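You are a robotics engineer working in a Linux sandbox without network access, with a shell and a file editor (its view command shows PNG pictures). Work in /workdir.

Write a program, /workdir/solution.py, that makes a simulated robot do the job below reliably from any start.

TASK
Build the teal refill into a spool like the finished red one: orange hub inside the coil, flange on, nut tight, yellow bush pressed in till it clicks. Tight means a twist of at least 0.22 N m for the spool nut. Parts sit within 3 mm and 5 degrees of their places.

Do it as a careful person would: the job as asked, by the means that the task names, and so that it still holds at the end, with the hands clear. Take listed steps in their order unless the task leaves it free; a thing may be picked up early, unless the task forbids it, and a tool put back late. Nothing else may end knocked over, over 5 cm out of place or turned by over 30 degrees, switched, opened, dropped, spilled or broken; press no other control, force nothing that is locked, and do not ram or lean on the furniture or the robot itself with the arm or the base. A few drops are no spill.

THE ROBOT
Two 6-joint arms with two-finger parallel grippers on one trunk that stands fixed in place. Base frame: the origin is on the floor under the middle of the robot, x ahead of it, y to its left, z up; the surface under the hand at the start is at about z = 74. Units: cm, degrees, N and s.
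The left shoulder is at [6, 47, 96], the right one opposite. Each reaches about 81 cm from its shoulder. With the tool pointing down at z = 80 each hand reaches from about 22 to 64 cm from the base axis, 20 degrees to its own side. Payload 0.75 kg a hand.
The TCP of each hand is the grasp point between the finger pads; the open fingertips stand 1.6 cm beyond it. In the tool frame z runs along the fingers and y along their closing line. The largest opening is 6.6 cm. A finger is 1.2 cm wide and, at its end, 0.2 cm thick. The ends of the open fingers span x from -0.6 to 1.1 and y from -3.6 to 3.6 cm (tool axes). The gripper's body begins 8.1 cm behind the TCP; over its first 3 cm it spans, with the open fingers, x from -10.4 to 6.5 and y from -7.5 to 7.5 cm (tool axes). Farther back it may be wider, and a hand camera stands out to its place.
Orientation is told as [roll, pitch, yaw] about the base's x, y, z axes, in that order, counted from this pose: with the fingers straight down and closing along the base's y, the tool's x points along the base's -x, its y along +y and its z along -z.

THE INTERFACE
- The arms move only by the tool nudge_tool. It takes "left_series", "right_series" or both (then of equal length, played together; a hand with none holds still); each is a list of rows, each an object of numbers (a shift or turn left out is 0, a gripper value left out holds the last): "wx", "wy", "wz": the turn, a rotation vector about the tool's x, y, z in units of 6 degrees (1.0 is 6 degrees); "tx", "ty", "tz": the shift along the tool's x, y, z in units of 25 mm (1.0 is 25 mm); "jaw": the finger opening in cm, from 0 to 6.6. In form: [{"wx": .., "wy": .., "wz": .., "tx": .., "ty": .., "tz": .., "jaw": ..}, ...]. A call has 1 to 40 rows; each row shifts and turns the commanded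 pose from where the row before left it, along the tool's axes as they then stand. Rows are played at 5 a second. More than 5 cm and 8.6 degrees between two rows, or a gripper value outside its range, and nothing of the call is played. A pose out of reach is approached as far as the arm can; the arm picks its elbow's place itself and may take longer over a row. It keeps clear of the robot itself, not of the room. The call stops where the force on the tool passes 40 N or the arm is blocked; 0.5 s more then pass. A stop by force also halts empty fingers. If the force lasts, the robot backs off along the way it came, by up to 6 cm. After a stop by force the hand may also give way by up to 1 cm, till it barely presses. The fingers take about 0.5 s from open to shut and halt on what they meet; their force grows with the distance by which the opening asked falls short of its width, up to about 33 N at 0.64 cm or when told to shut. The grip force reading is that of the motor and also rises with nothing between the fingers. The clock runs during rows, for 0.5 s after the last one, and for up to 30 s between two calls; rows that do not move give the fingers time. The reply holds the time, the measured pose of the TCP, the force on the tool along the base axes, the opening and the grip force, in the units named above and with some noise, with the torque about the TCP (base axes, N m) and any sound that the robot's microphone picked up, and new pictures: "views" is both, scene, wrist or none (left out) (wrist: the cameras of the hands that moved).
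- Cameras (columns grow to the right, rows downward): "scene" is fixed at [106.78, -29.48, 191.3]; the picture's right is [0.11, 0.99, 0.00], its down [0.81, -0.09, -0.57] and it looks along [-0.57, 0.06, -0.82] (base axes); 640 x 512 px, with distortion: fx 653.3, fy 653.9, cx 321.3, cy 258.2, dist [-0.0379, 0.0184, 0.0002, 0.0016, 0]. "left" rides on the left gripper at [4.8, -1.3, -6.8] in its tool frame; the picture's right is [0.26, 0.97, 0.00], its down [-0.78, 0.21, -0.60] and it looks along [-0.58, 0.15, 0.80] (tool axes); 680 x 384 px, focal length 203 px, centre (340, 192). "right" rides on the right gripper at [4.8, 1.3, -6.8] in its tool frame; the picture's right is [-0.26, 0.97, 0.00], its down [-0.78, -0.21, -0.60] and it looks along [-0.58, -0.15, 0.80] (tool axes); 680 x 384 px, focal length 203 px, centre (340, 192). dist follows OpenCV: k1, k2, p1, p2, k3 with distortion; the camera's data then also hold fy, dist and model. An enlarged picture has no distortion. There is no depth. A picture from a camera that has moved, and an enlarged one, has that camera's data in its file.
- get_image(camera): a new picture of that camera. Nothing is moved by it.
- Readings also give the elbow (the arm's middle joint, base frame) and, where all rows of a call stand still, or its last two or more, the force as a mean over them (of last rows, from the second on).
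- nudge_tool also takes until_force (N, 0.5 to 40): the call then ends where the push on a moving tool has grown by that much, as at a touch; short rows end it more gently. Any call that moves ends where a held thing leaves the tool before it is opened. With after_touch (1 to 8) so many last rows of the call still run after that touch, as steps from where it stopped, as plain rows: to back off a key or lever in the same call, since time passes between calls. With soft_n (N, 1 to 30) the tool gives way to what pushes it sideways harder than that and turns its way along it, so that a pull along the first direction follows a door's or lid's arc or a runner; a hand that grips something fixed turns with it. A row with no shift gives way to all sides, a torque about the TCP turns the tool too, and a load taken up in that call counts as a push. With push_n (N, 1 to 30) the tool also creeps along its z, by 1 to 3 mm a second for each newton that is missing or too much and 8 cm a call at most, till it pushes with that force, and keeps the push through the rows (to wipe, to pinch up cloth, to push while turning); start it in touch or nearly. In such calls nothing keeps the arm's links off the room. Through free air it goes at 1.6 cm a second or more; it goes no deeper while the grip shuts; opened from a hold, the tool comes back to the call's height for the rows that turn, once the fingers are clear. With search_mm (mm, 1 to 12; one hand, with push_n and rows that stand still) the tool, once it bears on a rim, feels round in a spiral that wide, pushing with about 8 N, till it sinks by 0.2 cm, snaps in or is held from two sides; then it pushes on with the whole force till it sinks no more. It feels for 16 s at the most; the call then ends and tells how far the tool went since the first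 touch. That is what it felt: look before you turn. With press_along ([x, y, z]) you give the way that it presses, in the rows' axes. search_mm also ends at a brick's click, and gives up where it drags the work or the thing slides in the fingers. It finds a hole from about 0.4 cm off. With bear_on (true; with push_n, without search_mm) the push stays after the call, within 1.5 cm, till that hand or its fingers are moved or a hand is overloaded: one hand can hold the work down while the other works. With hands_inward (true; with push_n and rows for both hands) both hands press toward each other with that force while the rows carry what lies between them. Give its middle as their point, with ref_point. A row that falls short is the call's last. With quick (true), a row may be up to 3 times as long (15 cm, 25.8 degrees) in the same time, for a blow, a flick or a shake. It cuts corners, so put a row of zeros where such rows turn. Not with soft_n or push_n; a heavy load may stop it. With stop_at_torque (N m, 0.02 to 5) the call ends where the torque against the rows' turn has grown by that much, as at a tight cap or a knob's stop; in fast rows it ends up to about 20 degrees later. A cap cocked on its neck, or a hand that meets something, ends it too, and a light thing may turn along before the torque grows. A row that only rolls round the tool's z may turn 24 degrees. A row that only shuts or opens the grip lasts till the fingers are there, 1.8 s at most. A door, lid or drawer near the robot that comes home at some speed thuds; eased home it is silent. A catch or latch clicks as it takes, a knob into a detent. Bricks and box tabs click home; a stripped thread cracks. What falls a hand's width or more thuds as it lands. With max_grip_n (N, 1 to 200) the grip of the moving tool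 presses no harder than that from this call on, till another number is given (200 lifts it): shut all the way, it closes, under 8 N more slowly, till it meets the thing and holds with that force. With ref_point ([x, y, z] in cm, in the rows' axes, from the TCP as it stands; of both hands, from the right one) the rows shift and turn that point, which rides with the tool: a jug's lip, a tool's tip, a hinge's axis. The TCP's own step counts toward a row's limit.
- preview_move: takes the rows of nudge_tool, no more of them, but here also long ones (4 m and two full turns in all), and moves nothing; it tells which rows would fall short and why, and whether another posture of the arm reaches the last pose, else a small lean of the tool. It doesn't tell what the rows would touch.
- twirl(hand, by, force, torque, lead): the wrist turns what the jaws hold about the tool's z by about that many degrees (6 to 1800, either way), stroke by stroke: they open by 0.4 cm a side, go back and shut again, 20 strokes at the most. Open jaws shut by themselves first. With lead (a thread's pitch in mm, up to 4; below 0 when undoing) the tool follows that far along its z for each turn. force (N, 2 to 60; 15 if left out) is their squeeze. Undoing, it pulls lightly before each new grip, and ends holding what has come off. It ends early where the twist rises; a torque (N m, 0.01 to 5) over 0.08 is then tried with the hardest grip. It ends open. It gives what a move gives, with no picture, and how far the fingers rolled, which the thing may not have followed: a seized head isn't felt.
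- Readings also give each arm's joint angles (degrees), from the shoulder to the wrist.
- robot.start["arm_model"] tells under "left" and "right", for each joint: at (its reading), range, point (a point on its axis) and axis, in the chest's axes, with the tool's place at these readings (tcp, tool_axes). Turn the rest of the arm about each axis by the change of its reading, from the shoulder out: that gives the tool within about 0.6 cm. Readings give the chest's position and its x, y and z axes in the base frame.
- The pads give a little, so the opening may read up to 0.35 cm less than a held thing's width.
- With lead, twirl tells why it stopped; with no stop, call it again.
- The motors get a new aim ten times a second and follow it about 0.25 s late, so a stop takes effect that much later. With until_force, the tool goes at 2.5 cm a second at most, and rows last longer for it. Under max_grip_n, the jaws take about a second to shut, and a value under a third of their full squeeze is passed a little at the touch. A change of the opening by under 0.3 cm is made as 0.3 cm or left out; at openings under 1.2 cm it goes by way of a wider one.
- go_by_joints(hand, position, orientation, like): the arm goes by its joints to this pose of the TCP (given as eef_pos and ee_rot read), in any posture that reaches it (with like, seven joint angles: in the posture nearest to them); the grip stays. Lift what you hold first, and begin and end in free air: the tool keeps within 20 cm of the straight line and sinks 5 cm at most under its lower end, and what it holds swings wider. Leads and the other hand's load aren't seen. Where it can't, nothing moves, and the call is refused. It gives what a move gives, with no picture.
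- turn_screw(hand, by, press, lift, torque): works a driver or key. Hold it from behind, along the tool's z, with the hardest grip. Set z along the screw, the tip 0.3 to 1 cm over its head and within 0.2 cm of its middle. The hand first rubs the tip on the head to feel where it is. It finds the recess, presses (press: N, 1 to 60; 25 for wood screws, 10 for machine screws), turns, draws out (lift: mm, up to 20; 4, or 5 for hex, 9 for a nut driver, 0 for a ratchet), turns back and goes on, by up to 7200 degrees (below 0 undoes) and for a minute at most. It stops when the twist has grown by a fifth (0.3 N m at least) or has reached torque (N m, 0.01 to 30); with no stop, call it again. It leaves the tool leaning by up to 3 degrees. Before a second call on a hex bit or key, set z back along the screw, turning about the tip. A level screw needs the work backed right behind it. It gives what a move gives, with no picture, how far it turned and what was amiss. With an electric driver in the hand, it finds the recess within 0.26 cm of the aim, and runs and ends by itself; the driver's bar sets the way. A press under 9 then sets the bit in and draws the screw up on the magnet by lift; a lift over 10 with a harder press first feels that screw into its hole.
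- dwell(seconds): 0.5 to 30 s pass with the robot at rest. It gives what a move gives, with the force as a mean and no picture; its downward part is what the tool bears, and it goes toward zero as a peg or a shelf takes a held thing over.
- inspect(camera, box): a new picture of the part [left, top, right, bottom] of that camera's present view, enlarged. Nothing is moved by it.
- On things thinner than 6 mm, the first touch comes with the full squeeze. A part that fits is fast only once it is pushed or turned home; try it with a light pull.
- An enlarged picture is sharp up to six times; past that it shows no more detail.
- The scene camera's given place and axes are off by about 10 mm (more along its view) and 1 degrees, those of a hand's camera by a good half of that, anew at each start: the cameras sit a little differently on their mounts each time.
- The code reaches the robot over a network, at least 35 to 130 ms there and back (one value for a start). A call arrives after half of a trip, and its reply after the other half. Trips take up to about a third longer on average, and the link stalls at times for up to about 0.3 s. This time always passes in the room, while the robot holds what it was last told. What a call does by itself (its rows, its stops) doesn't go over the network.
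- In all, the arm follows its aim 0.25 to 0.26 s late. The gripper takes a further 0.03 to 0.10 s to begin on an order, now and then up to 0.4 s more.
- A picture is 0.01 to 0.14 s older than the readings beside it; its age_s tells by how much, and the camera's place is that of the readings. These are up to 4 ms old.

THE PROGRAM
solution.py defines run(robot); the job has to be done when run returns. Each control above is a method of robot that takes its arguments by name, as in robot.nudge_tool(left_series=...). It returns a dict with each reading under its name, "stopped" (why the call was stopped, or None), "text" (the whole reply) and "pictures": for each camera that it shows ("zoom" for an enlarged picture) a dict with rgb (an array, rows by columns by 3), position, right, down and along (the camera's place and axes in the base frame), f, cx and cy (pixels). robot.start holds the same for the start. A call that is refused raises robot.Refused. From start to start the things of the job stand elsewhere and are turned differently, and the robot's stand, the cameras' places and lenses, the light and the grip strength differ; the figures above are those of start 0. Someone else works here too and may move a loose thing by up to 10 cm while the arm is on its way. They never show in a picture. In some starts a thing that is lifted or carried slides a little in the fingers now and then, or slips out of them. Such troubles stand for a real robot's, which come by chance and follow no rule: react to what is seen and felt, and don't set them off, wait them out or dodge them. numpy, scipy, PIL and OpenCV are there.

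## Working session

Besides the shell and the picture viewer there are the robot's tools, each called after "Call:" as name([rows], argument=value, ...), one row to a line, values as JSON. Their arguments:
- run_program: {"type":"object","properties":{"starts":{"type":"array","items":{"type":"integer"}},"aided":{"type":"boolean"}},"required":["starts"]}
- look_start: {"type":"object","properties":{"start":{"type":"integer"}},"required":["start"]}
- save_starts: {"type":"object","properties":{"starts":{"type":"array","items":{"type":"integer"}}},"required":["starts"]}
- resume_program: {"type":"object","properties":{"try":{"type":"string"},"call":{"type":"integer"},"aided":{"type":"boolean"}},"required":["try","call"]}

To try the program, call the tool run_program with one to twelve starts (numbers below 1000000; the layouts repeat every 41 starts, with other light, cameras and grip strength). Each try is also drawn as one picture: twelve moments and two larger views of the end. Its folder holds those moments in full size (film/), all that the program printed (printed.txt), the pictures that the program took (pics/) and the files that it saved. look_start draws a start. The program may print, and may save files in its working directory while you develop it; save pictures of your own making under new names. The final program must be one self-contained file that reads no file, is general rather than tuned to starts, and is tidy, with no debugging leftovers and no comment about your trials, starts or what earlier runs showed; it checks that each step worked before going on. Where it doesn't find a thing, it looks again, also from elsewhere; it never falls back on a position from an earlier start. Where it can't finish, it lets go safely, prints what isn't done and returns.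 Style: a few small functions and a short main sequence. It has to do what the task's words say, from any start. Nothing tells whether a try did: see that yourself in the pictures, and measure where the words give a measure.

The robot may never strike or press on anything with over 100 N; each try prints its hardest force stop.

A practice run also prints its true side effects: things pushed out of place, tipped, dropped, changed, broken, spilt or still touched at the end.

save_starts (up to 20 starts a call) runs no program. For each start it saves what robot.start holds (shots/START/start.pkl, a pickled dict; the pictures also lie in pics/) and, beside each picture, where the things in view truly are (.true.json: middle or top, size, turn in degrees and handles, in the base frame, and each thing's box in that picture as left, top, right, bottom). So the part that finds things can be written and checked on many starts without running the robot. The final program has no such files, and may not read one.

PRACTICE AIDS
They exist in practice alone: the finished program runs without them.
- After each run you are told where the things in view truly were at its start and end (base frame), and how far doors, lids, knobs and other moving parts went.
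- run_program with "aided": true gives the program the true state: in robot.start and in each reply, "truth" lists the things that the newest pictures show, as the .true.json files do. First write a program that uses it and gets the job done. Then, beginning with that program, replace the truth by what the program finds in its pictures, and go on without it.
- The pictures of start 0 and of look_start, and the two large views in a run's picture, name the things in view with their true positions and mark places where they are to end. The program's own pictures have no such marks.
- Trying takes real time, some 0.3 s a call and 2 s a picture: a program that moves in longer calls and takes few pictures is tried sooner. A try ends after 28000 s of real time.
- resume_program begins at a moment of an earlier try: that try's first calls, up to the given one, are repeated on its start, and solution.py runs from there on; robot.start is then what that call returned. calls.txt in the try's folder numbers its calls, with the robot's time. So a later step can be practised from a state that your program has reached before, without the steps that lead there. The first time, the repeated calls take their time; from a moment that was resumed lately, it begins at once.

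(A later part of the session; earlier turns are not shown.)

```bash
cd /workdir && cat src/f_grip.py
```

```text
# ---------------------------------------------------------------- taking, carrying and setting down

# The fingertips' height above the part's underside, the opening to come with, the opening read when holding.
GRIPS = {"half": (6.4, 4.5, 2.0), "coil": (2.75, 4.8, 3.5), "hub": (3.45, 5.2, 3.24), "flange": (0.75, 6.6, 4.9),
         "nut": (0.4, 6.4, 4.45), "bush": (1.3, 4.5, 2.29)}
TIP = np.array([0.33, 0, 1.6])
COIL_WALL, COIL_ROLL = 4.45, 5
CARRY_Z = TABLE_Z + 9.6


def bearing(arm, place):
    return np.degrees(np.arctan2(place[1] - arm.shoulder[1], place[0] - arm.shoulder[0]))


def tool_rotation(yaw, lean=0, roll=0):
    return Rotation.from_euler("xyz", [roll, -lean, yaw], degrees=True).as_matrix() @ TOOL_DOWN


def within_reach(arm, pose):
    while arm.stretch(pose) > WRIST_REACH:
        pose = make_pose(0.2 * unit(arm.shoulder - apply(pose, [0, 0, -20])) * [1, 1, 0.1]) @ pose
    return pose


def lift(arm, height, speed=2.0):
    arm.move(within_reach(arm, raised(arm.pose, height)), speed)


def park(arm):
    """Takes the hand up and back, out of the other hand's way and of the scene camera's view of the table."""
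    place = np.array([29, 0.85 * arm.shoulder[1], 97])
    if arm.pose[2, 3] < 88:
        lift(arm, 90 - arm.pose[2, 3])
    if abs(arm.roll) > 100:
        arm.roll_to(0)
    if norm(arm.pose[:3, 3] - place) > 3:
        arm.move(make_pose(place, tool_rotation(bearing(arm, place))), 3)


def grip_pose(arm, name, place, twist, lean, wall):
    """The tool's pose on a part. The coil is held by its left or right wall, with the inner finger flat on it."""
    rotation = tool_rotation(bearing(arm, place) + twist, lean, wall * COIL_ROLL)
    tip = place + GRIPS[name][0] * UP - wall * COIL_WALL * unit(rotation[:, 1] * [1, 1, 0])
    return make_pose(tip - rotation @ TIP, rotation)


def clearance(world, name, points):
    """How far the points stay from the other parts."""
    least = 9.0
    for other in world.parts():
        local = apply(inv(world.pose(other)), points)
        for _, radius, _, top in SHAPES[other].tubes if other != name else ():
            least = min(least, np.maximum(norm(local[:, :2], axis=1) - radius, local[:, 2] - top).min())
    return least


def plan_grip(world, arm, name, goal, hover, most_lean):
    """The most upright grip that reaches the part, its goal and the hover above that, and keeps the hand clear."""
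    pose, options = world.pose(name), []
    twists = np.arange(-90, 91, 15.0)
    if name == "nut":
        lobe = np.degrees(np.arctan2(pose[1, 0], pose[0, 0])) - bearing(arm, pose[:3, 3])
        twists = lobe % 45 + np.arange(-90, 90, 45)
    for grip in itertools.product(twists, range(0, most_lean + 1, 4), (-1, 1) if name == "coil" else (0,)):
        start, end = (grip_pose(arm, name, place, *grip) for place in (pose[:3, 3], goal))
        stretch = max(map(arm.stretch, (start, raised(start, 3), end, raised(end, hover))))
        if stretch < WRIST_REACH:
            room = min(clearance(world, name, apply(start, hand_points(GRIPS[name][1]))),
                       clearance(world, name, apply(end, HAND_BODY)))
            options.append((grip[1] + 0.15 * abs(grip[0]) + 2 * max(stretch - 56, 0) + 25 * max(1.2 - room, 0), grip))
    return min(options)[1] if options else None


def pick(world, arm, name, grip):
    """Comes down on a part in steps, looking at it from each, shuts the fingers on it and lifts it."""
    def goal(height):
        return within_reach(arm, raised(grip_pose(arm, name, world.pose(name)[:3, 3], *grip), height))

    arm.jaw(GRIPS[name][1])
    for height in max(CARRY_Z + 2 - world.pose(name)[2, 3] - GRIPS[name][0], 5), 3:
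        arm.move(goal(height), 2.5)
        require(world.look(arm.side, name), f"the {name} is not where it was")
    arm.settle(goal(3), TIP, 0.12, 0.3, 1.5)
    arm.move(goal(0), 1)
    arm.settle(goal(0), TIP, 0.08, 0.1, 1.5)
    require(world.look(arm.side, name), f"the {name} is not between the fingers")
    arm.jaw(0)
    require(abs(arm.gap - GRIPS[name][2]) < 0.6, f"the fingers did not shut on the {name}")
    world.hand_over(name, arm.side, 0.2, 3)
    lift(arm, 3, 1.2)
    world.loosen(arm.side, np.radians([0.05, 0.2, 0.2, 0.4, 0.4, 0.1]))
    check_hold(world, arm, name)
    lift(arm, max(CARRY_Z - world.pose(name)[2, 3], 0.5))
    check_hold(world, arm, name)


def check_hold(world, arm, name):
    """Sees how the part lies in the fingers now."""
    require(arm.gap > GRIPS[name][2] / 2, f"the {name} slipped out of the fingers")
    for shift, tilt in (0.12, 2.5), (0.6, 8):
        world.unsettle(name, apply(inv(world.local[name]), TIP), shift, tilt)
        if world.look(arm.side, name):
            return
    raise Trouble(f"the {name} is not seen in the fingers")


def holding_at(world, arm, name, place):
    """The tool's pose that holds the part upright at a place, turned along with the arm."""
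    part = world.pose(name)
    rotation = turn(np.radians(bearing(arm, place) - bearing(arm, part[:3, 3])) * UP)
    rotation = turn(swing(rotation @ part[:3, 2], UP)) @ rotation @ arm.pose[:3, :3]
    return within_reach(arm, make_pose(place - rotation @ world.local[name][:3, 3], rotation))


def bring(world, arm, name, place, speed=2.0):
    arm.move(holding_at(world, arm, name, place), speed)
    check_hold(world, arm, name)


def release(world, arm, name, parent):
    """Opens the fingers a little and takes them up along the part."""
    world.hand_over(name, parent, 0.25, 2.5)
    arm.jaw(min(arm.gap + (0.6 if name == "coil" else 1.4), 6.6))
    lift(arm, 2.5, 1)
    lift(arm, max(CARRY_Z + 3 - arm.pose[2, 3], 1))


def free_spot(world, name, arm=None):
    """A bare place on the table: the nearest one that the arm reaches well, or else one that both arms reach."""
    survey = world.survey("scene")
    reach = {side: norm(GRID - world.arms[side].shoulder[:2], axis=2) for side in SIDES}
    away = norm(GRID - world.pose(name)[:2, 3], axis=2)
    bare = survey.bare | (away < SHAPES[name].radius + 1.5) & survey.table & (name == "half")
    room = cv2.distanceTransform(bare.astype(np.uint8), cv2.DIST_L2, 5) * CELL
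    for other in world.parts():
        if name not in world.chain(other):
            keep_off = SHAPES[other].radius + 1.5 * (other == "half")
            room = np.minimum(room, norm(GRID - world.pose(other)[:2, 3], axis=2) - keep_off)
    if arm:
        cost = away + 9 * np.maximum(np.abs(reach[arm.side] - 43) - 10, 0)
    else:
        cost = np.maximum(reach["left"], reach["right"] + 3) + 0.2 * reach["left"]
    cost[room < SHAPES[name].radius + (0.7 if name in ("half", "coil") else 2.5)] = np.inf
    require(np.isfinite(cost.min()), f"there is no room to set the {name} down")
    return np.r_[GRID.reshape(-1, 2)[cost.argmin()], TABLE_Z]


def set_down(world, arm, name, spot):
    arm.move(holding_at(world, arm, name, spot), 0.4)
    arm.settle(holding_at(world, arm, name, spot), world.local[name][:3, 3], 0.5, 0.07, 1.5)
    release(world, arm, name, None)


def move_to_spot(world, arm, name, spot):
    grip = plan_grip(world, arm, name, spot, 3, 44)
    require(grip, f"the {name} is out of reach")
    pick(world, arm, name, grip)
    bring(world, arm, name, np.r_[spot[:2], CARRY_Z])
    bring(world, arm, name, spot + 1.5 * UP)
    set_down(world, arm, name, spot)
    require(world.look(arm.side, name), f"the {name} did not stay where it was set down")
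    park(arm)


def clear_hands(world):
    """Puts down on the table what the hands still hold, opens them and takes them away."""
    for arm in world.arms.values():
        for name in world.parts():
            if world.parent[name] == arm.side and arm.gap > GRIPS[name][2] / 2:
                lift(arm, max(CARRY_Z - world.pose(name)[2, 3], 0.5), 1)
                spot = free_spot(world, name, arm)
                for height in CARRY_Z, TABLE_Z + 1.5:
                    arm.move(holding_at(world, arm, name, np.r_[spot[:2], height]))
                set_down(world, arm, name, spot)
            elif world.parent[name] == arm.side:
                world.hand_over(name, None, 1, 1)
        arm.jaw(min(arm.gap + 1.4, 6.6))
        park(arm)
```

```bash
cd /workdir && cat src/g_job.py
```

```text
# ---------------------------------------------------------------- the job

# Heights of a part's underside on the spool: just before it meets a close fit, where it is let go, where it belongs.
STACK = {"coil": (1.7, 0.45, 0.4), "hub": (7.9, 1.05, 1.0), "flange": (6.0, 4.05, 4.0),
         "nut": (7.9, 6.4, 5.75), "bush": (7.9, 6.75, 6.6)}
PITCH = 0.2
TIGHT = 0.45  # N m at the wrist's motor: the nut's 0.22, the joint's own friction and a margin


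def over_spool(world, height):
    return world.pose("half")[:3, 3] + height * UP


def on_spool(world, name):
    """How far a part is off the spool's axis, how high it is and how much it tilts."""
    pose = inv(world.pose("half")) @ world.pose(name)
    return norm(pose[:2, 3]), pose[2, 3], angle(pose[:3, 2], UP)


def widest_on_spool(world):
    return next((name for name in ("flange", "coil") if name in world.mounted), "half")


def see_spool(world, camera):
    return any([world.look(camera, name) for name in dict.fromkeys([widest_on_spool(world), "half"])])


def spool_was_touched(world):
    """The spool may have slid on the table, and the loose parts on it within their play."""
    world.may_have_slid("half", 0.3)
    if world.mounted:
        world.may_have_slid(widest_on_spool(world), 0.1)


def search(world, name):
    """Looks for a part all over the table: with the scene camera, then from above with each hand's camera."""
    if world.find(name, "scene", world.survey("scene")):
        return
    for side, y in ("right", -50), ("right", -20), ("left", 15):
        arm, place = world.arms[side], np.array([36, y, 100])
        arm.move(within_reach(arm, make_pose(place, tool_rotation(bearing(arm, place) / 2))), 3)
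        found = world.find(name, side, world.survey(side))
        park(arm)
        if found:
            return
    raise Trouble(f"the {name} cannot be found")


def get_ready(world):
    for side, arm in world.arms.items():
        arm.jaw(6.6)
        park(arm)
        world.calibrate_camera(side)
    survey = world.survey("scene")
    for name in SHAPES:
        if not world.find(name, "scene", survey):
            search(world, name)


def fetch(world, arm, name):
    """Takes a part with the right hand; one that lies too far away is first handed on by the left."""
    def plan(most_lean):
        return plan_grip(world, arm, name, over_spool(world, STACK[name][1]), 9.6 - STACK[name][1], most_lean)

    if not plan(24):
        park(arm)
        spot = free_spot(world, name)
        if plan_grip(world, world.arms["left"], name, spot, 3, 44):
            move_to_spot(world, world.arms["left"], name, spot)
    require(plan(44), f"the {name} is out of reach")
    pick(world, arm, name, plan(44))


def carry_to_spool(world, arm, name):
    """Stops beside the spindle, where the hand's camera sees it past the part, then goes over it."""
    side = 1 if world.local[name][1, 3] > 1 else -1
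    for side in side, side, -side:
        above = over_spool(world, 9.6)
        aside = holding_at(world, arm, name, above)[:3, :2] @ [2, side * (SHAPES[name].radius + 2.7)]
        bring(world, arm, name, above + aside * [1, 1, 0])
        if see_spool(world, arm.side):
            return bring(world, arm, name, over_spool(world, 9.6), 1.5)
        park(arm)
        search(world, widest_on_spool(world))
    raise Trouble("the spool is not seen")


def lower(world, arm, name):
    """Lines the part up just above its fit and lowers it; where it catches, it is lifted and lined up again."""
    gate, rest, _ = STACK[name]
    for tried in range(7):
        aside = 0.07 * (tried > 1) * turn(2.4 * tried * UP)[0]
        bring(world, arm, name, over_spool(world, gate), 1)
        see_spool(world, arm.side)
        arm.settle(holding_at(world, arm, name, over_spool(world, gate) + aside), world.local[name][:3, 3])
        for height, speed in dict.fromkeys([(max(gate - 1.5, rest), 0.35), (rest, 0.35 if gate - rest <= 1.5 else 0.8)]):
            arm.move(raised(arm.pose, height - on_spool(world, name)[1]), speed, until_force=22)
            world.may_have_slid("half", 0.25)
            check_hold(world, arm, name)
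            if on_spool(world, name)[1] > height + 0.35:
                break
        else:
            return
        lift(arm, gate + 0.5 - on_spool(world, name)[1], 1)
    raise Trouble(f"the {name} does not go on")


def sits_on_spool(world, name, height):
    off, z, tilt = on_spool(world, name)
    return off < 0.35 and z < height + 0.22 and tilt < 3.5


def confirm(world, arm, name, height):
    """Checks that a part that was let go sits on the spool's axis, no higher than that."""
    spool_was_touched(world)
    see_spool(world, arm.side)
    require(world.look(arm.side, name), f"the {name} is not seen on the spool")
    require(sits_on_spool(world, name, height), f"the {name} does not sit right")
    spin = np.arctan2(world.local[name][1, 0], world.local[name][0, 0])
    play = 0.12 if name in ("coil", "flange") else 0.04
    world.put(name, "half", make_pose(min(on_spool(world, name)[1], height) * UP, turn(spin * UP)),
              (play, play, 0.06), (0.3, 0.3, 0))


def draw_half_near(world, name):
    """Brings the spool half to where the right hand can stand upright over it."""
    arm = world.arms["right"]
    if norm((world.pose(name)[:3, 3] - arm.shoulder)[:2]) > 54.5:
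        move_to_spot(world, arm, name, free_spot(world, name, arm))


def put_on(world, name):
    arm = world.arms["right"]
    if not sits_on_spool(world, name, STACK[name][1]):
        fetch(world, arm, name)
        carry_to_spool(world, arm, name)
        lower(world, arm, name)
        release(world, arm, name, "half")
    confirm(world, arm, name, STACK[name][1])
    world.mounted.append(name)


def upright_over_spool(world, height, yaw, point=TIP * UP):
    """The upright tool's pose with a point of it on the spool's axis at that height."""
    return make_pose(over_spool(world, height) - tool_rotation(yaw) @ point, tool_rotation(yaw))


def hover_over_spool(world, arm):
    """Brings the empty hand over the spindle and looks at the spool from there."""
    for height in 13, 10.3:
        yaw = bearing(arm, over_spool(world, 0))
        arm.move(within_reach(arm, upright_over_spool(world, height, yaw)))
        require(see_spool(world, arm.side), "the spool is not where it was")


def regrip_nut(world, arm):
    """Rolls the open hand back as far as it goes and shuts it on two opposite lobes of the nut."""
    def goal():
        yaw, lobe = (np.degrees(np.arctan2(pose[1, 0], pose[0, 0])) for pose in (arm.pose, world.pose("nut")))
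        return upright_over_spool(world, on_spool(world, "nut")[1] + 0.7, yaw + 180 + (lobe - yaw + 22.5) % 45 - 22.5)

    arm.roll_to(-148)
    spool_was_touched(world)
    require(see_spool(world, arm.side) and world.look(arm.side, "nut"), "the nut is not seen on the spindle")
    arm.move(goal(), 1)
    arm.settle(goal(), TIP * UP, 0.07, 0.12, 1.0)
    arm.jaw(0)
    require(abs(arm.gap - GRIPS["nut"][2]) < 0.3, "the fingers did not shut on the nut")


def run_nut_down(world, arm, home):
    """One long stroke. Pressing makes the spool wander with the hand, so it is first steered back home.
    Tells whether the nut has met the flange."""
    before, start = arm.pose[:3, 3], arm.roll
    arm.roll_to(165, (home - over_spool(world, 0)) * [1, 1, 0], push_n=12)
    world.local["half"][:2, 3] += (arm.pose[:3, 3] - before)[:2]
    world.local["nut"][2, 3] = max(world.local["nut"][2, 3] - PITCH * (arm.roll - start) / 360, STACK["nut"][2])
    world.loosen("nut", [0, 0, 0.08, 0, 0, 0])
    return arm.twist > 0.22


def twist_home(arm):
    """Turns in small steps, pressing the spool on the table so that it takes the twist. Tells whether it got tight."""
    twists = []
    while len(twists) < 10 and sum(twist - TIGHT for twist in twists if twist > TIGHT) < 0.1:
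        arm.roll_to(arm.roll + 4, push_n=22)
        twists.append(arm.twist)
    return max(twists) > TIGHT


def tighten(world, name):
    arm = world.arms["right"]
    arm.jaw(6.4)
    hover_over_spool(world, arm)
    home, met = over_spool(world, 0), False
    for _ in range(8):
        regrip_nut(world, arm)
        tight = (met or on_spool(world, name)[1] < STACK[name][2] + 0.03) and twist_home(arm)
        met = tight or run_nut_down(world, arm, home)
        arm.ease_off(6.4)
        if tight:
            lift(arm, 3)
            arm.roll_to(0)
            world.may_have_slid("half", 0.5)
            return confirm(world, arm, name, STACK[name][2])
    raise Trouble("the nut does not get tight")


def press_in(world, name):
    """Presses on the bush's head with the fingertips, harder each time, till it clicks."""
    arm = world.arms["right"]
    arm.jaw(4.5)
    hover_over_spool(world, arm)
    goal = upright_over_spool(world, 9.0, bearing(arm, over_spool(world, 0)), TIP)
    arm.jaw(1.3)
    arm.move(goal, 1)
    arm.settle(goal, TIP, 0.08, 0.15, 1.5)
    clicked = any(re.search("heard.*(snap|click)", arm.play([{}] * 8, push_n=push)["text"]) for push in (12, 20, 25, 28))
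    arm.ease_off(1.3)
    lift(arm, 2)
    arm.jaw(4.5)
    world.may_have_slid("half", 0.6)
    require(clicked, "the bush did not click")
    confirm(world, arm, name, STACK[name][2])


def take_stock(world, name):
    """After a mishap: frees the hands and finds the spool and the part anew, the part first on the spool."""
    arm, was_over_spool = world.arms["right"], on_spool(world, name)[0] < 4
    clear_hands(world)
    if name in STACK and name not in world.mounted and was_over_spool:
        world.put(name, "half", make_pose((STACK[name][1] + 0.3) * UP), (0.3, 0.3, 0.6), (4, 4, 0))
        arm.jaw(6.6)
        arm.move(within_reach(arm, upright_over_spool(world, 11, bearing(arm, over_spool(world, 0)))))
        if see_spool(world, arm.side) and world.look(arm.side, name, bore=0.3):
            return
        park(arm)
    if name in STACK and name not in world.mounted:
        world.hand_over(name, None, 1, 1)
        search(world, name)
    search(world, widest_on_spool(world))


def attempt(world, step, name, tries=4):
    for left in reversed(range(tries)):
        try:
            if left < tries - 1:
                take_stock(world, name)
            return step(world, name)
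        except (Trouble, world.robot.Refused):
            if not left:
                raise


STEPS = [(draw_half_near, "half", "spool half within reach"), (put_on, "coil", "coil on the spool half"),
         (put_on, "hub", "hub inside the coil"), (put_on, "flange", "flange on"), (put_on, "nut", "nut on the spindle"),
         (tighten, "nut", "nut tight"), (put_on, "bush", "bush in the spindle"), (press_in, "bush", "bush clicked home")]


def run(robot):
    world, to_do = World(robot), list(STEPS)
    try:
        get_ready(world)
        while to_do:
            attempt(world, *to_do[0][:2])
            to_do.pop(0)
    except (Trouble, robot.Refused) as trouble:
        print(f"Stopped: {trouble}. Not done: {', '.join(what for _, _, what in to_do)}.")
    try:
        clear_hands(world)
    except (Trouble, robot.Refused) as trouble:
        print(f"The hands are not clear: {trouble}.")
```

```bash
cd /workdir && cat src/d_world.py src/e_survey.py
```

```text
# ---------------------------------------------------------------- where everything is

SIDES = ("left", "right")
HAND_BODY = np.array([[x, y, -8.1] for x in np.linspace(-10.4, 6.5, 9) for y in np.linspace(-7.5, 7.5, 8)]
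                     + [[x, y, -6.5] for x in (4, 6.5) for y in (-2, 0, 2)])


def hand_points(gap):
    """Points all over the fingers and the front of the gripper's body, in the tool's frame."""
    return np.vstack([Fingers(gap).corners(sign, length) for sign in (-1, 1) for length in (2, 3.5, 5, 6.5)] + [HAND_BODY])


def camera_mount(side):
    """Where a hand's camera is meant to sit in the tool's frame; it looks at the TCP."""
    sign = 1 if side == "right" else -1
    right, along = unit(np.array([-0.2557 * sign, 0.9668, 0])), unit(np.array([-0.5768, -0.1526 * sign, 0.8025]))
    return make_pose([4.77, 1.26 * sign, -6.78], np.c_[right, np.cross(along, right), along])


class World:
    """A Kalman filter over the arms' joint offsets, the cameras' mounts and the parts' poses.

    Each thing rides on a parent: a hand, the spool half or (None) the table.
    """

    def __init__(self, robot):
        self.robot = robot
        self.arms = {side: Arm(robot, side) for side in SIDES}
        names = [*SIDES, *(camera + " camera" for camera in (*SIDES, "scene")), *SHAPES]
        self.block = {name: slice(6 * k, 6 * k + 6) for k, name in enumerate(names)}
        self.covariance = np.zeros((6 * len(names),) * 2)
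        self.parent, self.local, self.mounted = {}, {}, []
        scene = Picture(robot.start["pictures"]["scene"])
        self.put("scene camera", None, scene.pose, (1, 1, 1.5), (1, 1, 1))
        for side in SIDES:
            self.loosen(side, np.radians([0.6, 1.3, 1.3, 1.5, 2.5, 2.5]))
            self.put(side + " camera", side, camera_mount(side), (0.5, 0.5, 0.8), (0.6, 0.6, 0.6))

    def loosen(self, name, sigma):
        self.covariance[self.block[name], self.block[name]] += np.diag(np.square(sigma))

    def unsettle(self, name, point, shift, tilt):
        """The thing may have shifted on its parent, and tilted about a point (in its own frame)."""
        lever = np.eye(6)
        lever[:3, 3:] = np.cross(np.eye(3), point)
        self.covariance[self.block[name], self.block[name]] += (
            lever @ np.diag(np.r_[[shift] * 3, np.radians([tilt, tilt, 0])] ** 2) @ lever.T)

    def may_have_slid(self, name, shift):
        self.loosen(name, [shift, shift, 0, 0, 0, 0])

    def put(self, name, parent, local, shift, degrees):
        """Sets a thing's pose on its parent anew, with how far it may be off."""
        self.parent[name], self.local[name] = parent, local
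        self.covariance[self.block[name]] = self.covariance[:, self.block[name]] = 0
        self.loosen(name, np.r_[shift, np.radians(degrees)])

    def hand_over(self, name, parent, shift, tilt):
        """From now on the thing rides on another parent."""
        self.put(name, parent, inv(self.pose(parent)) @ self.pose(name), [shift] * 3, (tilt, tilt, 0))

    def pose(self, name, error=None):
        if name is None:
            return np.eye(4)
        own = np.zeros(6) if error is None else error[self.block[name]]
        if name in SIDES:
            arm = self.arms[name]
            return arm.forward(arm.joints + arm.offsets + own)[0]
        return self.pose(self.parent[name], error) @ self.local[name] @ make_pose(own[:3], turn(own[3:]))

    def parts(self):
        return [name for name in SHAPES if name in self.local]

    def chain(self, name):
        return [] if name is None else [name] + self.chain(self.parent.get(name))

    def sensitivity(self, viewer, name):
        """How the thing's pose, as seen from the viewer, changes with each unknown."""
        here, pose = self.pose(viewer), self.pose(name)
        slopes = np.zeros((6, len(self.covariance)))
        for link in set(self.chain(viewer) + self.chain(name)):
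            for k in range(self.block[link].start, self.block[link].stop):
                error = 1e-5 * (np.arange(len(self.covariance)) == k)
                seen = here @ inv(self.pose(viewer, error)) @ self.pose(name, error)
                slopes[:, k] = np.r_[seen[:3, 3] - pose[:3, 3], swing(pose[:3, 2], seen[:3, 2])] / 1e-5
        return slopes

    def doubt(self, viewer, name):
        """The covariance of the thing's pose as seen from the viewer."""
        for side, arm in self.arms.items():
            self.loosen(side, np.radians([0.04, 0.08, 0.08, 0.15, 0.15, 0.15]) * np.sqrt(arm.travelled))
            arm.travelled = 0.0
        slopes = self.sensitivity(viewer, name)
        return slopes @ self.covariance @ slopes.T

    def update(self, camera, name, fit):
        """Takes in a sighting, unless it is at odds with all that is known."""
        viewer, pose = camera + " camera", self.pose(name)
        sight = fit.pose[:3, 3] - self.pose(viewer)[:3, 3]
        noise = fit.covariance + np.diag(np.r_[[0.015] * 3, np.radians([0.15] * 3)] ** 2)
        noise[:3, :3] += np.outer(sight, sight) * 0.003 ** 2
        miss = np.r_[fit.pose[:3, 3] - pose[:3, 3], swing(pose[:3, 2], fit.pose[:3, 2])]
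        spread = self.doubt(viewer, name) + noise
        if miss @ np.linalg.solve(spread, miss) > 60:
            return False
        gain = self.covariance @ self.sensitivity(viewer, name).T @ inv(spread)
        self.covariance -= gain @ spread @ gain.T
        error = gain @ miss
        for side, arm in self.arms.items():
            arm.offsets = arm.offsets + error[self.block[side]]
        for thing in self.local:
            own = error[self.block[thing]]
            self.local[thing] = self.local[thing] @ make_pose(own[:3], turn(own[3:]))
        if name == "nut":
            lobe = self.pose(name)[:3, :3].T @ fit.pose[:3, 0]
            self.local[name] = self.local[name] @ make_pose(rotation=turn(np.arctan2(lobe[1], lobe[0]) * UP))
        return True

    def picture(self, camera, around=None, margin=0.0):
        """A new picture, enlarged round the given points if there are any; None if they are out of view."""
        if around is None:
            data = self.robot.get_image(camera=camera)["pictures"][camera]
        else:
            box = self.box(camera, around, margin)
            if box is None:
                return None
            data = self.robot.inspect(camera=camera, box=box)["pictures"]["zoom"]
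        if camera in SIDES:
            arm = self.arms[camera]
            arm.joints = arm.inverse(Picture.pose_of(data) @ inv(camera_mount(camera)), arm.joints)
        return Picture(data, self.pose(camera + " camera"))

    def box(self, camera, points, margin):
        whole = Picture(self.robot.start["pictures"][camera], self.pose(camera + " camera"))
        pixels = whole.project(points)
        pixels = pixels[whole.shows(pixels, 0)]
        if len(pixels) < 10:
            return None
        pad = margin * whole.f / norm(points.mean(0) - whole.eye) + 3
        share = np.clip(((np.ptp(pixels, axis=0) + 2 * pad) / whole.size).max(), 1 / 7, 1)
        half = share * whole.size / 2
        middle = np.clip((pixels.min(0) + pixels.max(0)) / 2, half, whole.size - half)
        return np.round(np.r_[middle - half, middle + half]).astype(int).tolist()

    def cover_hands(self, picture, name):
        """Marks the fingers where they hide the part, and the grippers' bodies."""
        for side, arm in self.arms.items():
            if norm(arm.pose[:3, 3] - self.pose(name)[:3, 3]) < 60 and angle(
                    arm.pose[:3, 3] - picture.eye, picture.pose[:3, 2]) < 40:
                for sign in (-1, 1):
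                    picture.cover(apply(arm.pose, Fingers(arm.gap).corners(sign, 6.5)))

    def look(self, camera, name, reach=None, bore=0.0):
        """Looks for a part where it is expected and takes in what is seen. Tells whether it was there."""
        shape, pose, eye = SHAPES[name], self.pose(name), self.pose(camera + " camera")[:3, 3]
        doubt = self.doubt(camera + " camera", name)
        along = unit(pose[:3, 3] - eye) @ doubt[:3, :3] @ unit(pose[:3, 3] - eye)
        depth = 2 * reach if reach else 0.2 + 2.5 * np.sqrt(along)
        reach = reach or 0.25 + 2.5 * np.sqrt(max(np.trace(doubt[:3, :3]) - along, 0))
        picture = self.picture(camera, apply(pose, shape.outline(apply(inv(pose), eye))[0]), reach)
        if picture is None:
            return False
        self.cover_hands(picture, name)
        blockers = [(SHAPES[other], self.pose(other)) for other in self.parts() if other != name]
        tilt = 1 + 2 * np.degrees(np.sqrt(np.trace(doubt[3:, 3:])))
        fit = locate(picture, shape, self.pose(name), reach, depth, tilt, blockers)
        return fit.good and fit.bore >= bore and self.update(camera, name, fit)

    def survey(self, camera):
        picture = self.picture(camera)
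        for arm in self.arms.values():
            if arm.side != camera:
                picture.cover(apply(arm.pose, np.vstack([hand_points(arm.gap), HAND_BODY - 14 * UP])))
        return Survey(picture)

    def find(self, name, camera, survey):
        """Tries the places that have the part's colour, till an enlarged picture shows its shape there.
        A part that sits on the spool half is found together with it."""
        loose = "half" if self.parent.get(name) == "half" else name
        level = TABLE_Z + MARKS[name][0] + (self.local[name][2, 3] if loose != name else 0)
        on_tray = SHAPES[loose].radius < 3
        for place in survey.places(name, level):
            pixel = survey.picture.project(np.r_[place, level])
            place = Picture(self.robot.start["pictures"][camera], self.pose(camera + " camera")).on_level(pixel, level)
            self.put(loose, None, make_pose([*place[:2], TABLE_Z + 0.3 * on_tray]),
                     (8, 8, 0.1 + 0.2 * on_tray), (0.2, 0.2, 0))
            if self.look(camera, name, 1.8, 0.45 * (loose == name)):
                return True
        return False

    def calibrate_camera(self, side):
        """Finds the hand's camera on its mount from how it sees the fingers."""
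        arm = self.arms[side]
        fingers = Fingers(arm.gap)
        picture = self.picture(side, apply(arm.pose, fingers.outline(None)[0]), 1.2)
        fit = locate(picture, fingers, arm.pose, 1.6, 2.0, 1.0)
        return fit.share > 0.6 and self.update(side, side, fit)



# ---------------------------------------------------------------- finding things by their colours

CELL = 0.25
GRID = np.stack(np.meshgrid(np.arange(14, 92, CELL), np.arange(-86, 50, CELL), indexing="ij"), -1)

# How a part stands out: its height above the table, a measure of its colour, its inner and outer radius.
MARKS = {
    "half": (0.4, lambda r, g, b: np.minimum(r, b), 5.7, 7.0),
    "flange": (0.4, lambda r, g, b: np.minimum(r, b), 5.7, 7.0),
    "coil": (3.6, lambda r, g, b: np.minimum(g, b) - r, 3.0, 6.2),
    "hub": (3.2, lambda r, g, b: np.maximum(np.minimum(r - g, g - b), 0), 0, 2.6),
    "nut": (1.6, lambda r, g, b: -np.maximum(r, b), 1.1, 2.2),
    "bush": (2.3, lambda r, g, b: np.maximum(g - b - np.abs(r - g), 0), 0, 1.25),
}


class Survey:
    """A whole picture seen from above: where the table is bare, and where the finished spool stands."""

    def __init__(self, picture):
        self.picture = picture
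        tone, shown = self.from_above(0)
        bright, tint = tone.mean(2), tone - tone.mean(2, keepdims=True)
        grey = shown & (norm(tint, axis=2) < 20) & (bright > 110)
        self.bare = (shown & (norm(tint - np.median(tint[grey], axis=0), axis=2) < 10)
                     & (bright > 0.65 * np.median(bright[grey])))
        _, labels = cv2.connectedComponents(cv2.erode(self.bare.astype(np.uint8), np.ones((9, 9))))
        hull = cv2.convexHull(np.argwhere(labels == 1 + np.bincount(labels.ravel())[1:].argmax())[:, ::-1])
        self.table = cv2.dilate(cv2.fillConvexPoly(np.zeros(bright.shape, np.uint8), hull, 1), np.ones((9, 9))) > 0
        self.bare &= self.table
        tone = self.from_above(4.4)[0]
        red = np.clip(tone[..., 0] - tone[..., 1] - 2 * np.abs(tone[..., 1] - tone[..., 2]), 0, 40)
        score = np.minimum(ring_mean(red, 3.8, 5.4), ring_mean(tone.min(2) - np.median(bright[grey]), 5.7, 7))
        score *= self.table
        self.finished = GRID.reshape(-1, 2)[score.argmax()] if score.max() > 4 else None

    def from_above(self, height):
        pixels = self.picture.project(np.dstack([GRID, np.full(GRID.shape[:2], TABLE_Z + height)])).astype(np.float32)
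        return (cv2.remap(self.picture.tone, pixels[..., 0], pixels[..., 1], cv2.INTER_LINEAR,
                          borderMode=cv2.BORDER_REPLICATE), self.picture.shows(pixels, 0))

    def places(self, name, level, count=5):
        """The likeliest places of a part whose mark is at that level, the best first."""
        height, (_, colour, inner, outer) = level - TABLE_Z, MARKS[name]
        tone, shown = self.from_above(height)
        shade = colour(*cv2.split(tone))
        around = [ring_mean(shade, outer + 0.4, outer + 1.4, sector) for sector in range(6)]
        score = (ring_mean(shade, inner, outer) - np.sort(around, axis=0)[3:5].mean(0)) * self.table * shown
        if self.finished is not None:
            eye = self.picture.eye
            for top in (2, 4.4, 8):
                seen = eye[:2] + (self.finished - eye[:2]) * (eye[2] - level) / (eye[2] - TABLE_Z - top)
                score[norm(GRID - seen, axis=2) < 6] = 0
        places = []
        for _ in range(count):
            places.append(GRID.reshape(-1, 2)[score.argmax()])
            score[norm(GRID - places[-1], axis=2) < max(outer, 2.5)] = 0
        return places


def ring_mean(image, inner, outer, sector=None):
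    """The mean over a ring, or over a sixth of it, round each cell."""
    y, x = np.mgrid[-40:41, -40:41] * CELL
    ring = (np.hypot(x, y) >= inner) & (np.hypot(x, y) <= outer)
    if sector is not None:
        ring &= np.floor(np.arctan2(y, x) / np.pi * 3) % 6 == sector
    return cv2.filter2D(image.astype(np.float32), -1, (ring / ring.sum()).astype(np.float32))
```

```bash
cd /workdir && cat src/b_vision.py; cat dev/debug.py dev/lg.sh dev/ed.py
```

```text
# ---------------------------------------------------------------- shapes

class Shape:
    """A turned part: the rings (r, z) that show as edges, the mouth of its bore first; the tubes
    (r in, r out, z0, z1) it is made of; its upright walls (r, z0, z1); the levels of its lobed outline;
    and the rims (r, z) that show only against what lies behind them."""

    def __init__(self, rings, tubes, walls=(), lobes=(), rims=()):
        self.rings, self.tubes, self.walls, self.lobes, self.rims = rings, tubes, walls, lobes, rims
        self.radius = NUT_LOBE if lobes else max(r for r, _ in rings)
        self.height = rings[0][1]
        self.spin = 30 if lobes else 1

    def hides(self, points, eye, slack=0.04):
        """Which points (in the part's frame) the part hides from the eye."""
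        hidden, ray = np.zeros(len(points), bool), eye - points
        rise = np.where(np.abs(ray[:, 2]) < 1e-6, 1e-6, ray[:, 2])
        nearest = -(points[:, :2] * ray[:, :2]).sum(1) / ((ray[:, :2] ** 2).sum(1) + 1e-9)
        for inner, outer, low, high in self.tubes:
            ends = np.sort(np.clip((np.array([[low + slack], [high - slack]]) - points[:, 2]) / rise, 0, 1), axis=0)
            at = np.vstack([ends, np.clip(nearest, *ends)])
            radii = norm(points[:, :2] + at[..., None] * ray[:, :2], axis=2)
            hidden |= (ends[1] > ends[0]) & (radii[2] < outer - slack) & (radii[:2].max(0) > inner + slack)
        return hidden

    def outline(self, eye):
        """Points and tangents of the edges that the eye sees, in the part's frame, and which are of the bore."""
        points, tangents = [], []
        for r, z in [*self.rings, *self.rims]:
            a = np.linspace(0, 2 * np.pi, int(40 + 14 * r), endpoint=False)
            if (r, z) in self.rims:
                a = a[eye[0] * np.cos(a) + eye[1] * np.sin(a) < r]
            points.append(np.c_[r * np.cos(a), r * np.sin(a), np.full(len(a), z)])
            tangents.append(np.c_[-np.sin(a), np.cos(a), 0 * a])
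        for r, low, high in self.walls:
            if np.hypot(*eye[:2]) > 1.1 * r:
                for sign in (-1, 1):
                    a = np.arctan2(eye[1], eye[0]) + sign * np.arccos(r / np.hypot(*eye[:2]))
                    z = np.linspace(low, high, int(5 + 3 * (high - low)))[1:-1]
                    points.append(np.c_[np.full((len(z), 2), [r * np.cos(a), r * np.sin(a)]), z])
                    tangents.append(np.tile(UP, (len(z), 1)))
        for z in self.lobes:
            a = np.arange(17) * np.pi / 8
            corners = np.c_[np.cos(a), np.sin(a), 0 * a] * np.resize([NUT_LOBE, NUT_VALLEY], 17)[:, None] + z * UP
            for share in (0.2, 0.35, 0.5, 0.65, 0.8):
                points.append(corners[:-1] + share * np.diff(corners, axis=0))
                tangents.append(unit(np.diff(corners, axis=0)))
        bore = np.arange(sum(map(len, points))) < len(points[0])
        points, tangents = np.vstack(points), np.vstack(tangents)
        seen = ~self.hides(points, eye)
        return points[seen], tangents[seen], bore[seen]


class Fingers:
    """The two fingers at an opening, in the tool's frame."""

    radius, spin, lobes = 3.5, 1, ()

    def __init__(self, gap):
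        self.gap = gap

    def corners(self, sign, length):
        """The finger's corners at its tip and so far behind it: inner near, inner far, outer near, outer far."""
        tip = np.array([[0.82, 0, 1.6], [-0.15, 0, 1.6], [0.82, 0.28, 1.6], [-0.15, 0.28, 1.6]])
        taper = np.array([[0.2, 0.092, -1], [-0.353, 0.092, -1], [0.197, 0.418, -1], [-0.353, 0.418, -1]])
        return (np.vstack([tip, tip + length * taper]) + [0, self.gap / 2, 0]) * [1, sign, 1]

    def outline(self, eye):
        share = np.linspace(0.1, 0.9, 18)[:, None]
        lines = [self.corners(sign, 2.0)[pair] for sign in (-1, 1) for pair in ([0, 1], [1, 5], [2, 6])]
        points = np.vstack([a + share * (b - a) for a, b in lines])
        return points, np.repeat([unit(b - a) for a, b in lines], len(share), axis=0), points[:, 2] > 1.59


NUT_LOBE, NUT_VALLEY = 2.3, 1.96
SHAPES = {
    "half": Shape([(0.735, 7.6), (7, 0.4), (2.65, 0.4)],
                  [(0, 7, 0, 0.4), (0, 2.6, 0.3, 0.85), (0.735, 1.1, 0.7, 7.5)], [(1.1, 1.0, 7.2)]),
    "coil": Shape([(2.7, 3.62), (2.95, 3.62), (2.7, -0.02), (6.19, 0.05)], [(2.7, 6.15, 0, 3.6)], [(6.2, 0, 3.6)], rims=[(6.18, 3.55)]),
    "hub": Shape([(1.15, 4.6), (2.62, 3), (2.62, 0), (1.7, 3), (1.7, 4.6)],
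                 [(1.15, 2.62, 0, 3), (1.15, 1.7, 2.9, 4.6)], [(2.62, 0, 3), (1.7, 3, 4.6)]),
    "flange": Shape([(1.75, 1.73), (7, 0.4), (2.5, 0.4), (2.5, 1.73)], [(1.75, 7, 0, 0.4), (1.75, 2.5, 0.3, 1.73)]),
    "nut": Shape([(1.125, 1.4), (1.125, 0)], [(1.125, 2.1, 0, 1.4)], lobes=(1.4, 0)),
    "bush": Shape([(0.4, 2), (1.25, 2), (1.25, 1)], [(0.4, 1.25, 1, 2), (0, 0.7, 0, 1.1)], [(1.25, 1, 2)]),
}


# ---------------------------------------------------------------- pictures

def without_windings(tone):
    """Paints the coil in one colour, so that its windings are not taken for edges."""
    red, green, blue = cv2.split(cv2.GaussianBlur(tone, (0, 0), 0.7))
    teal = np.clip(((np.minimum(green, blue) - red) / green - 0.06) / 0.09, 0, 1)[..., None]
    return tone + teal * (np.float32([110, 190, 185]) - tone)


class Picture:
    """A picture with its camera. The pose's axes are the picture's right, its down and the line of sight."""

    def __init__(self, data, pose=None):
        self.pose = self.pose_of(data) if pose is None else pose
        self.rgb = np.asarray(data["rgb"])
        self.size = np.array(self.rgb.shape[1::-1])
        self.f, self.centre = data["f"], np.array([data["cx"], data["cy"]], float) - 0.5
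        self.k1, self.k2 = data.get("dist", (0, 0))[:2]
        self.tone = cv2.GaussianBlur(without_windings(16 * np.sqrt(self.rgb.astype(np.float32) + 8)), (0, 0), 0.9)
        self.covered = np.zeros(self.rgb.shape[:2], np.uint8)

    @staticmethod
    def pose_of(data):
        return make_pose(data["position"],
                         Rotation.from_matrix(np.c_[data["right"], data["down"], data["along"]]).as_matrix())

    @property
    def eye(self):
        return self.pose[:3, 3]

    def project(self, points):
        local = (points - self.eye) @ self.pose[:3, :3]
        flat = local[..., :2] / np.maximum(local[..., 2:], 0.05)
        r2 = np.minimum((flat ** 2).sum(-1, keepdims=True), 1)
        return self.centre + self.f * flat * (1 + self.k1 * r2 + self.k2 * r2 ** 2)

    def on_level(self, pixels, z):
        """Where the rays through these pixels meet the level z."""
        flat = (np.asarray(pixels, float) - self.centre) / self.f
        r2 = (flat ** 2).sum(-1, keepdims=True)
        flat = flat / (1 + self.k1 * r2 + self.k2 * r2 ** 2)
        rays = np.concatenate([flat, np.ones_like(r2)], -1) @ self.pose[:3, :3].T
        return self.eye + rays * (z - self.eye[2]) / np.minimum(rays[..., 2:], -1e-3)

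    def shows(self, pixels, margin=3):
        inside = ((pixels > margin) & (pixels < self.size - 1 - margin)).all(-1)
        at = np.clip(pixels, 0, self.size - 1).astype(int)
        return inside & (self.covered[at[..., 1], at[..., 0]] == 0)

    def cover(self, corners):
        """Marks the hull of these points as not to be looked at."""
        hull = cv2.convexHull(np.clip(self.project(corners), -9000, 9000).astype(np.int32))
        cv2.fillConvexPoly(self.covered, hull, 1)

    def edges(self, pixels, normals, width):
        """Offset and strength of the best edge within width pixels along each normal."""
        steps = np.arange(-width - 1, width + 1.01, 0.5)
        across = normals[:, ::-1] * [-1, 1]
        profile = 0
        for side in (-1.5, 0, 1.5):
            at = ((pixels + side * across)[:, None] + steps[:, None] * normals[:, None]).astype(np.float32)
            profile = profile + cv2.remap(self.tone, at[..., 0], at[..., 1], cv2.INTER_LINEAR,
                                          borderMode=cv2.BORDER_REPLICATE) / 3
        slope = norm(profile[:, 2:] - profile[:, :-2], axis=2)
        before, here, after = slope[:, :-2], slope[:, 1:-1], slope[:, 2:]
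        merit = ((here >= before) & (here > after)) * np.sqrt(here) * np.exp(-(steps[2:-2] / width) ** 2)
        pick = np.arange(len(pixels)), merit.argmax(1)
        fine = 0.25 * (before - after)[pick] / np.minimum((before - 2 * here + after)[pick], -1e-6)
        return steps[2:-2][pick[1]] + np.clip(fine, -0.25, 0.25), here[pick] * (merit[pick] > 0)

    def edge_maps(self, shrink):
        """For eight directions, how much each place of the shrunken picture looks like an edge across it."""
        small = cv2.resize(self.tone, None, fx=1 / shrink, fy=1 / shrink, interpolation=cv2.INTER_AREA)
        gx, gy = cv2.Sobel(small, cv2.CV_32F, 1, 0) / 8, cv2.Sobel(small, cv2.CV_32F, 0, 1) / 8
        slopes = [norm(gx * np.cos(a) + gy * np.sin(a), axis=2) for a in np.arange(8) * np.pi / 8]
        maps = []
        for k in range(8):
            clear = np.maximum(slopes[k] - 2 * slopes[(k + 4) % 8], 0).astype(np.float32)
            maps.append(np.pad(cv2.GaussianBlur(clear / (clear + 6), (0, 0), 0.9), 1))
        return np.array(maps)


class Fit:
    """A pose fitted to a picture: the share and number of its edge points that were found, the share of
    those at the bore, and the pose's covariance."""

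    def __init__(self, pose, share=0.0, count=0, bore=0.0, covariance=None):
        self.pose, self.share, self.count, self.bore, self.covariance = pose, share, count, bore, covariance
        self.good = share > 0.42 and count > 35


def visible_outline(picture, shape, pose, blockers):
    """The edge points that the picture shows: in the part's frame, as pixels, their normals, which are the bore's."""
    points, tangents, bore = shape.outline(apply(inv(pose), picture.eye))
    world = apply(pose, points)
    pixels = picture.project(world)
    keep = picture.shows(pixels)
    for other, other_pose in blockers:
        keep &= ~other.hides(apply(inv(other_pose), world), apply(inv(other_pose), picture.eye), -0.03)
    along = unit(picture.project(apply(pose, points + 0.01 * tangents)) - pixels)
    return points[keep], pixels[keep], along[keep, ::-1] * [1, -1], bore[keep]


def refine(picture, shape, pose, sigma, blockers, widths):
    """Fits the shape's edges to the picture's. sigma: how far the pose may be off (cm, degrees of tilt)."""
    expected = pose
    stiffness = 1 / np.r_[[sigma[0]] * 3, np.radians([sigma[1], sigma[1], shape.spin])] ** 2
    for width in widths:
        points, pixels, normals, bore = visible_outline(picture, shape, pose, blockers)
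        if len(points) < 12:
            return Fit(pose)
        offset, strength = picture.edges(pixels, normals, width)
        targets, trust = pixels + offset[:, None] * normals, strength ** 2 / (strength ** 2 + 16)
        for _ in range(4):
            world = apply(pose, points)
            now = picture.project(world)
            miss = ((targets - now) * normals).sum(1)
            slope = np.stack([((picture.project(world + e) - now) * normals).sum(1) for e in 1e-3 * np.eye(3)], 1) * 1e3
            jacobian = np.c_[slope, np.cross(world - pose[:3, 3], slope)]
            weight = trust / (1 + (miss / (0.4 * width)) ** 2) ** 2
            normal = jacobian.T @ (weight[:, None] * jacobian) + np.diag(stiffness)
            step = np.linalg.solve(normal, jacobian.T @ (weight * miss) + stiffness * difference(expected, pose))
            pose = make_pose(pose[:3, 3] + step[:3], turn(step[3:]) @ pose[:3, :3])
    found = (np.abs(miss) < 0.8) & (strength > 2.5)
    return Fit(pose, found.mean(), int(found.sum()), found[bore].sum() / max(bore.sum(), 8), inv(normal))


def candidates(picture, shape, pose, reach, depth, blockers, count=4):
    """The poses within reach (across the view) and depth (along it) whose edges match the picture best."""
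    sight = pose[:3, 3] - picture.eye
    distance = norm(sight)
    zoom = picture.f / max(sight @ picture.pose[:3, 2], 1.0)
    shrink = max(1.0, reach * zoom / 22, min(shape.radius / 45, reach / 4) * zoom)
    maps, step = picture.edge_maps(shrink), 1.4 * shrink / zoom
    grid = np.arange(-np.ceil(reach / step), np.ceil(reach / step) + 1) * step
    first = unit(np.cross(sight, picture.pose[:3, 1]))
    across = (grid[:, None, None] * first + grid[:, None] * np.cross(unit(sight), first)).reshape(-1, 3)
    levels = int(np.ceil(depth * shape.radius / distance / step))
    scored = []
    for spin in np.radians([0, 11.25, 22.5, 33.75] if shape.lobes else [0]):
        spun = pose @ make_pose(rotation=turn(spin * UP))
        points, _, normals, _ = visible_outline(picture, shape, spun, blockers)
        if len(points) < 12:
            continue
        thin = slice(None, None, 1 + len(points) // 160)
        bins = np.round(np.arctan2(normals[thin, 1], normals[thin, 0]) / np.pi * 8).astype(int) % 8
        for farther in np.linspace(-depth, depth, 2 * levels + 1):
            shifts = across + farther * unit(sight)
            pixels = picture.project(apply(spun, points[thin]) + shifts[:, None])
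            at = np.clip((pixels + 0.5) / shrink + 1, 0, np.array(maps.shape[:0:-1]) - 1).astype(int)
            score = maps[bins, at[..., 1], at[..., 0]].mean(1)
            scored += [(score[k], make_pose(shifts[k]) @ spun) for k in np.argsort(-score)[:12]]
    best = []
    for _, candidate in sorted(scored, key=lambda entry: -entry[0]):
        if len(best) < count and all(norm(candidate[:3, 3] - other[:3, 3]) > 2 * step for other in best):
            best.append(candidate)
    return best, shrink


def locate(picture, shape, pose, reach, depth, tilt, blockers=()):
    """Finds the shape near an expected pose."""
    starts, shrink = candidates(picture, shape, pose, reach, depth, blockers)
    widths = [w for w in shrink * np.array([4, 3, 2, 1.2]) if w > 3] + [3, 2, 1.5]
    fits = [refine(picture, shape, start, (max(reach, depth), tilt), blockers, widths) for start in [pose] + starts]
    return max(fits, key=lambda fit: fit.share * fit.count * (1 + fit.bore))


# ---- development hooks
np.set_printoptions(suppress=True, precision=2, linewidth=200)
import pickle
LOG = []; NPIC = [0]; NCALL = [0]; W = [None]
def note(*a):
    open("log.txt", "a").write("[%d] " % NCALL[0] + " ".join(str(x) for x in a) + "\n")
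class Spy:
    def __init__(s, r): s.r = r; s.start = r.start; s.Refused = r.Refused; s.truth = {}; s.take(r.start)
    def take(s, o):
        for t in o.get("truth") or []: s.truth[t["name"].split()[-1]] = t
    def __getattr__(s, n):
        f = getattr(s.r, n)
        def g(**k):
            o = f(**k); NCALL[0] += n != "preview_move"; s.take(o)
            if n not in ("inspect", "get_image", "preview_move"):
                side = k.get("hand") or ("left" if "left_series" in k else "right")
                extra = [l for l in o["text"].split("\n") if not l.startswith(("clock", "left_", "right_", "chest", "left joints", "right joints", "stopped"))]
                extra = [e for e in extra if e.strip() and not e.startswith("stops so")]
                opts = {a: b for a, b in k.items() if "series" not in a}
                open("calls.log", "a").write("[%d] t%.1f %s %s n%d %s p%s r%s F%s T%s gap %s gf %s\n" % (NCALL[0], o["clock"], n[:5], side[0], len(k.get(side + "_series", [])), opts or "", o[side+"_eef_pos"], o[side+"_ee_rot"], o[side+"_ft_force"], o[side+"_ft_torque"], o[side+"_finger_gap"], o[side+"_finger_force"]))
                pickle.dump((NCALL[0], n, side, k, {a: b for a, b in o.items() if a not in ("pictures", "truth")}), open("moves.pkl", "ab"))
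                if extra or o["stopped"]: note("  !!", n, opts, (o["stopped"] or "")[:110], [e[:150] for e in extra])
            return o
        return g
def tl(P): return np.degrees(swing(UP, P[:3, 2]))[:2]
def tru(name):
    t = W[0].robot.truth.get(name)
    return "" if not t else "TRUE %s foot %s tilt %s yaw %s" % (t["centre"], t["foot_top_z"][0], t["tilt"], t["yaw"])
_locate = locate
def locate(picture, shape, pose, reach, depth, tilt, blockers=()):
    fit = _locate(picture, shape, pose, reach, depth, tilt, blockers)
    name = ([k for k, v in SHAPES.items() if v is shape] or ["other"])[0]
    im = picture.rgb[:, :, ::-1].copy(); im[picture.covered > 0] = im[picture.covered > 0] // 2 + np.uint8([40, 0, 0])
    for P, col in ((pose, (0, 0, 255)), (fit.pose, (0, 255, 0))):
        for u, v in visible_outline(picture, shape, P, blockers)[1]: cv2.circle(im, (int(u*16), int(v*16)), 14, col, -1, cv2.LINE_AA, 4)
    cv2.putText(im, "%s %.2f %d b%.2f" % (name, fit.share, fit.count, fit.bore), (5, 45), 0, 0.9, (255, 0, 255), 2)
    NPIC[0] += 1; cv2.imwrite("fit%03d.jpg" % NPIC[0], im)
    note("   fit%03d %s %s sh%.2f n%d b%.2f reach%.1f d%s tilt%s" % (NPIC[0], "scene" if picture.size[1] > 400 else "wrist", name, fit.share, fit.count, fit.bore, reach, fit.pose[:3, 3] - pose[:3, 3], tl(fit.pose)))
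    return fit
_update = World.update
def update(self, camera, name, fit):
    W[0] = self; ok = _update(self, camera, name, fit)
    if not ok: note("      REJECTED", camera, name)
    elif name in SHAPES and TRUTH_LOG: note("      ->", name, apply(self.pose(name), [0, 0, SHAPES[name].height / 2]), tl(self.pose(name)), tru(name))
    return ok
World.update = update
TRUTH_LOG = False
_settle = Arm.settle
def settle(self, goal, point, *a, **k):
    n = NCALL[0]; e0 = difference(goal @ make_pose(point), self.pose @ make_pose(point)); _settle(self, goal, point, *a, **k)
    e = difference(goal @ make_pose(point), self.pose @ make_pose(point))
    note("   settle %d: %s -> %s %s" % (NCALL[0] - n, e0[:3], e[:3], np.degrees(e[3:]).round(1)))
Arm.settle = settle

def trel(name):
    T = W[0].robot.truth
    if name not in T or "half" not in T: return ""
    d = np.array(T[name]["centre"]) - T["half"]["centre"] + [0, 0, 3.8 - SHAPES[name].height / 2]
    return "%s tilt %s yaw %s; half %s yaw %s" % (d, T[name]["tilt"], T[name]["yaw"], T["half"]["centre"][:2], T["half"]["yaw"])
def rel(w, name, tag=""):
    P = inv(w.pose("half")) @ w.pose(name); note("  REL", tag, name, P[:3, 3], tl(P), "| T", trel(name))
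def traced(fn, show):
    def g(*a, **k):
        note(fn.__name__.upper(), *[x if not isinstance(x, Arm) else x.side for x in a if not isinstance(x, World)])
        try: return fn(*a, **k)
        except Trouble as t: note("TROUBLE in", fn.__name__, t); raise
        finally:
            if show and "half" in W[0].local: rel(W[0], show if show != 1 else [x for x in a if isinstance(x, str)][0], fn.__name__)
    return g
for _n, _s in dict(pick=0, move_to_spot=0, search=0, carry_to_spool=1, lower=1, regrip_nut="nut", take_stock=0, put_on=0, tighten=0, press_in=0, draw_half_near=0, set_down=0).items(): globals()[_n] = traced(globals()[_n], _s)
STEPS = [(globals()[f.__name__], a, b) for f, a, b in STEPS]
_roll_to = Arm.roll_to
def roll_to(self, *a, **k):
    r = _roll_to(self, *a, **k)
    if k: note("   roll", k, "q6 %.1f twist %.2f z %.2f" % (self.roll, self.twist, self.pose[2, 3]), r["right_ft_force"])
    return r
Arm.roll_to = roll_to
_confirm = confirm
def confirm(world, arm, name, height):
    _put = world.put
    def put(*a): rel(world, name, "confirm"); _put(*a)
    world.put = put
    try: _confirm(world, arm, name, height)
    except Trouble as t: rel(world, name, "confirm FAILED " + str(t)); raise
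    finally: del world.put
_init = World.__init__
def init(self, robot): W[0] = self; _init(self, Spy(robot))
World.__init__ = init
#!/bin/bash
# lg.sh run_dir : troubles and key lines
for d in "$@"; do echo "== $d"; grep -E "TROUBLE|!!|FAILED|REJECTED|TAKE_STOCK|SEARCH" $d/log.txt | awk '{k=$1; if ($2=="TROUBLE" && k==p) next; p=($2=="TROUBLE")?k:""; print}' | cut -c1-170 | head -${N:-14}; echo "  twists: $(grep -o "twist [-0-9.]*\|REGRIP" $d/log.txt | sed 's/twist //; s/REGRIP/|/' | tr '\n' ' ')"; done
def sub(path, a, b):
    s = open(path).read(); assert s.count(a) == 1, (path, a, s.count(a)); open(path, 'w').write(s.replace(a, b))
def between(path, a, b, new):
    s = open(path).read(); i = s.index(a); j = s.index(b, i + 1) if b else len(s); open(path, 'w').write(s[:i] + new + s[j:])
```

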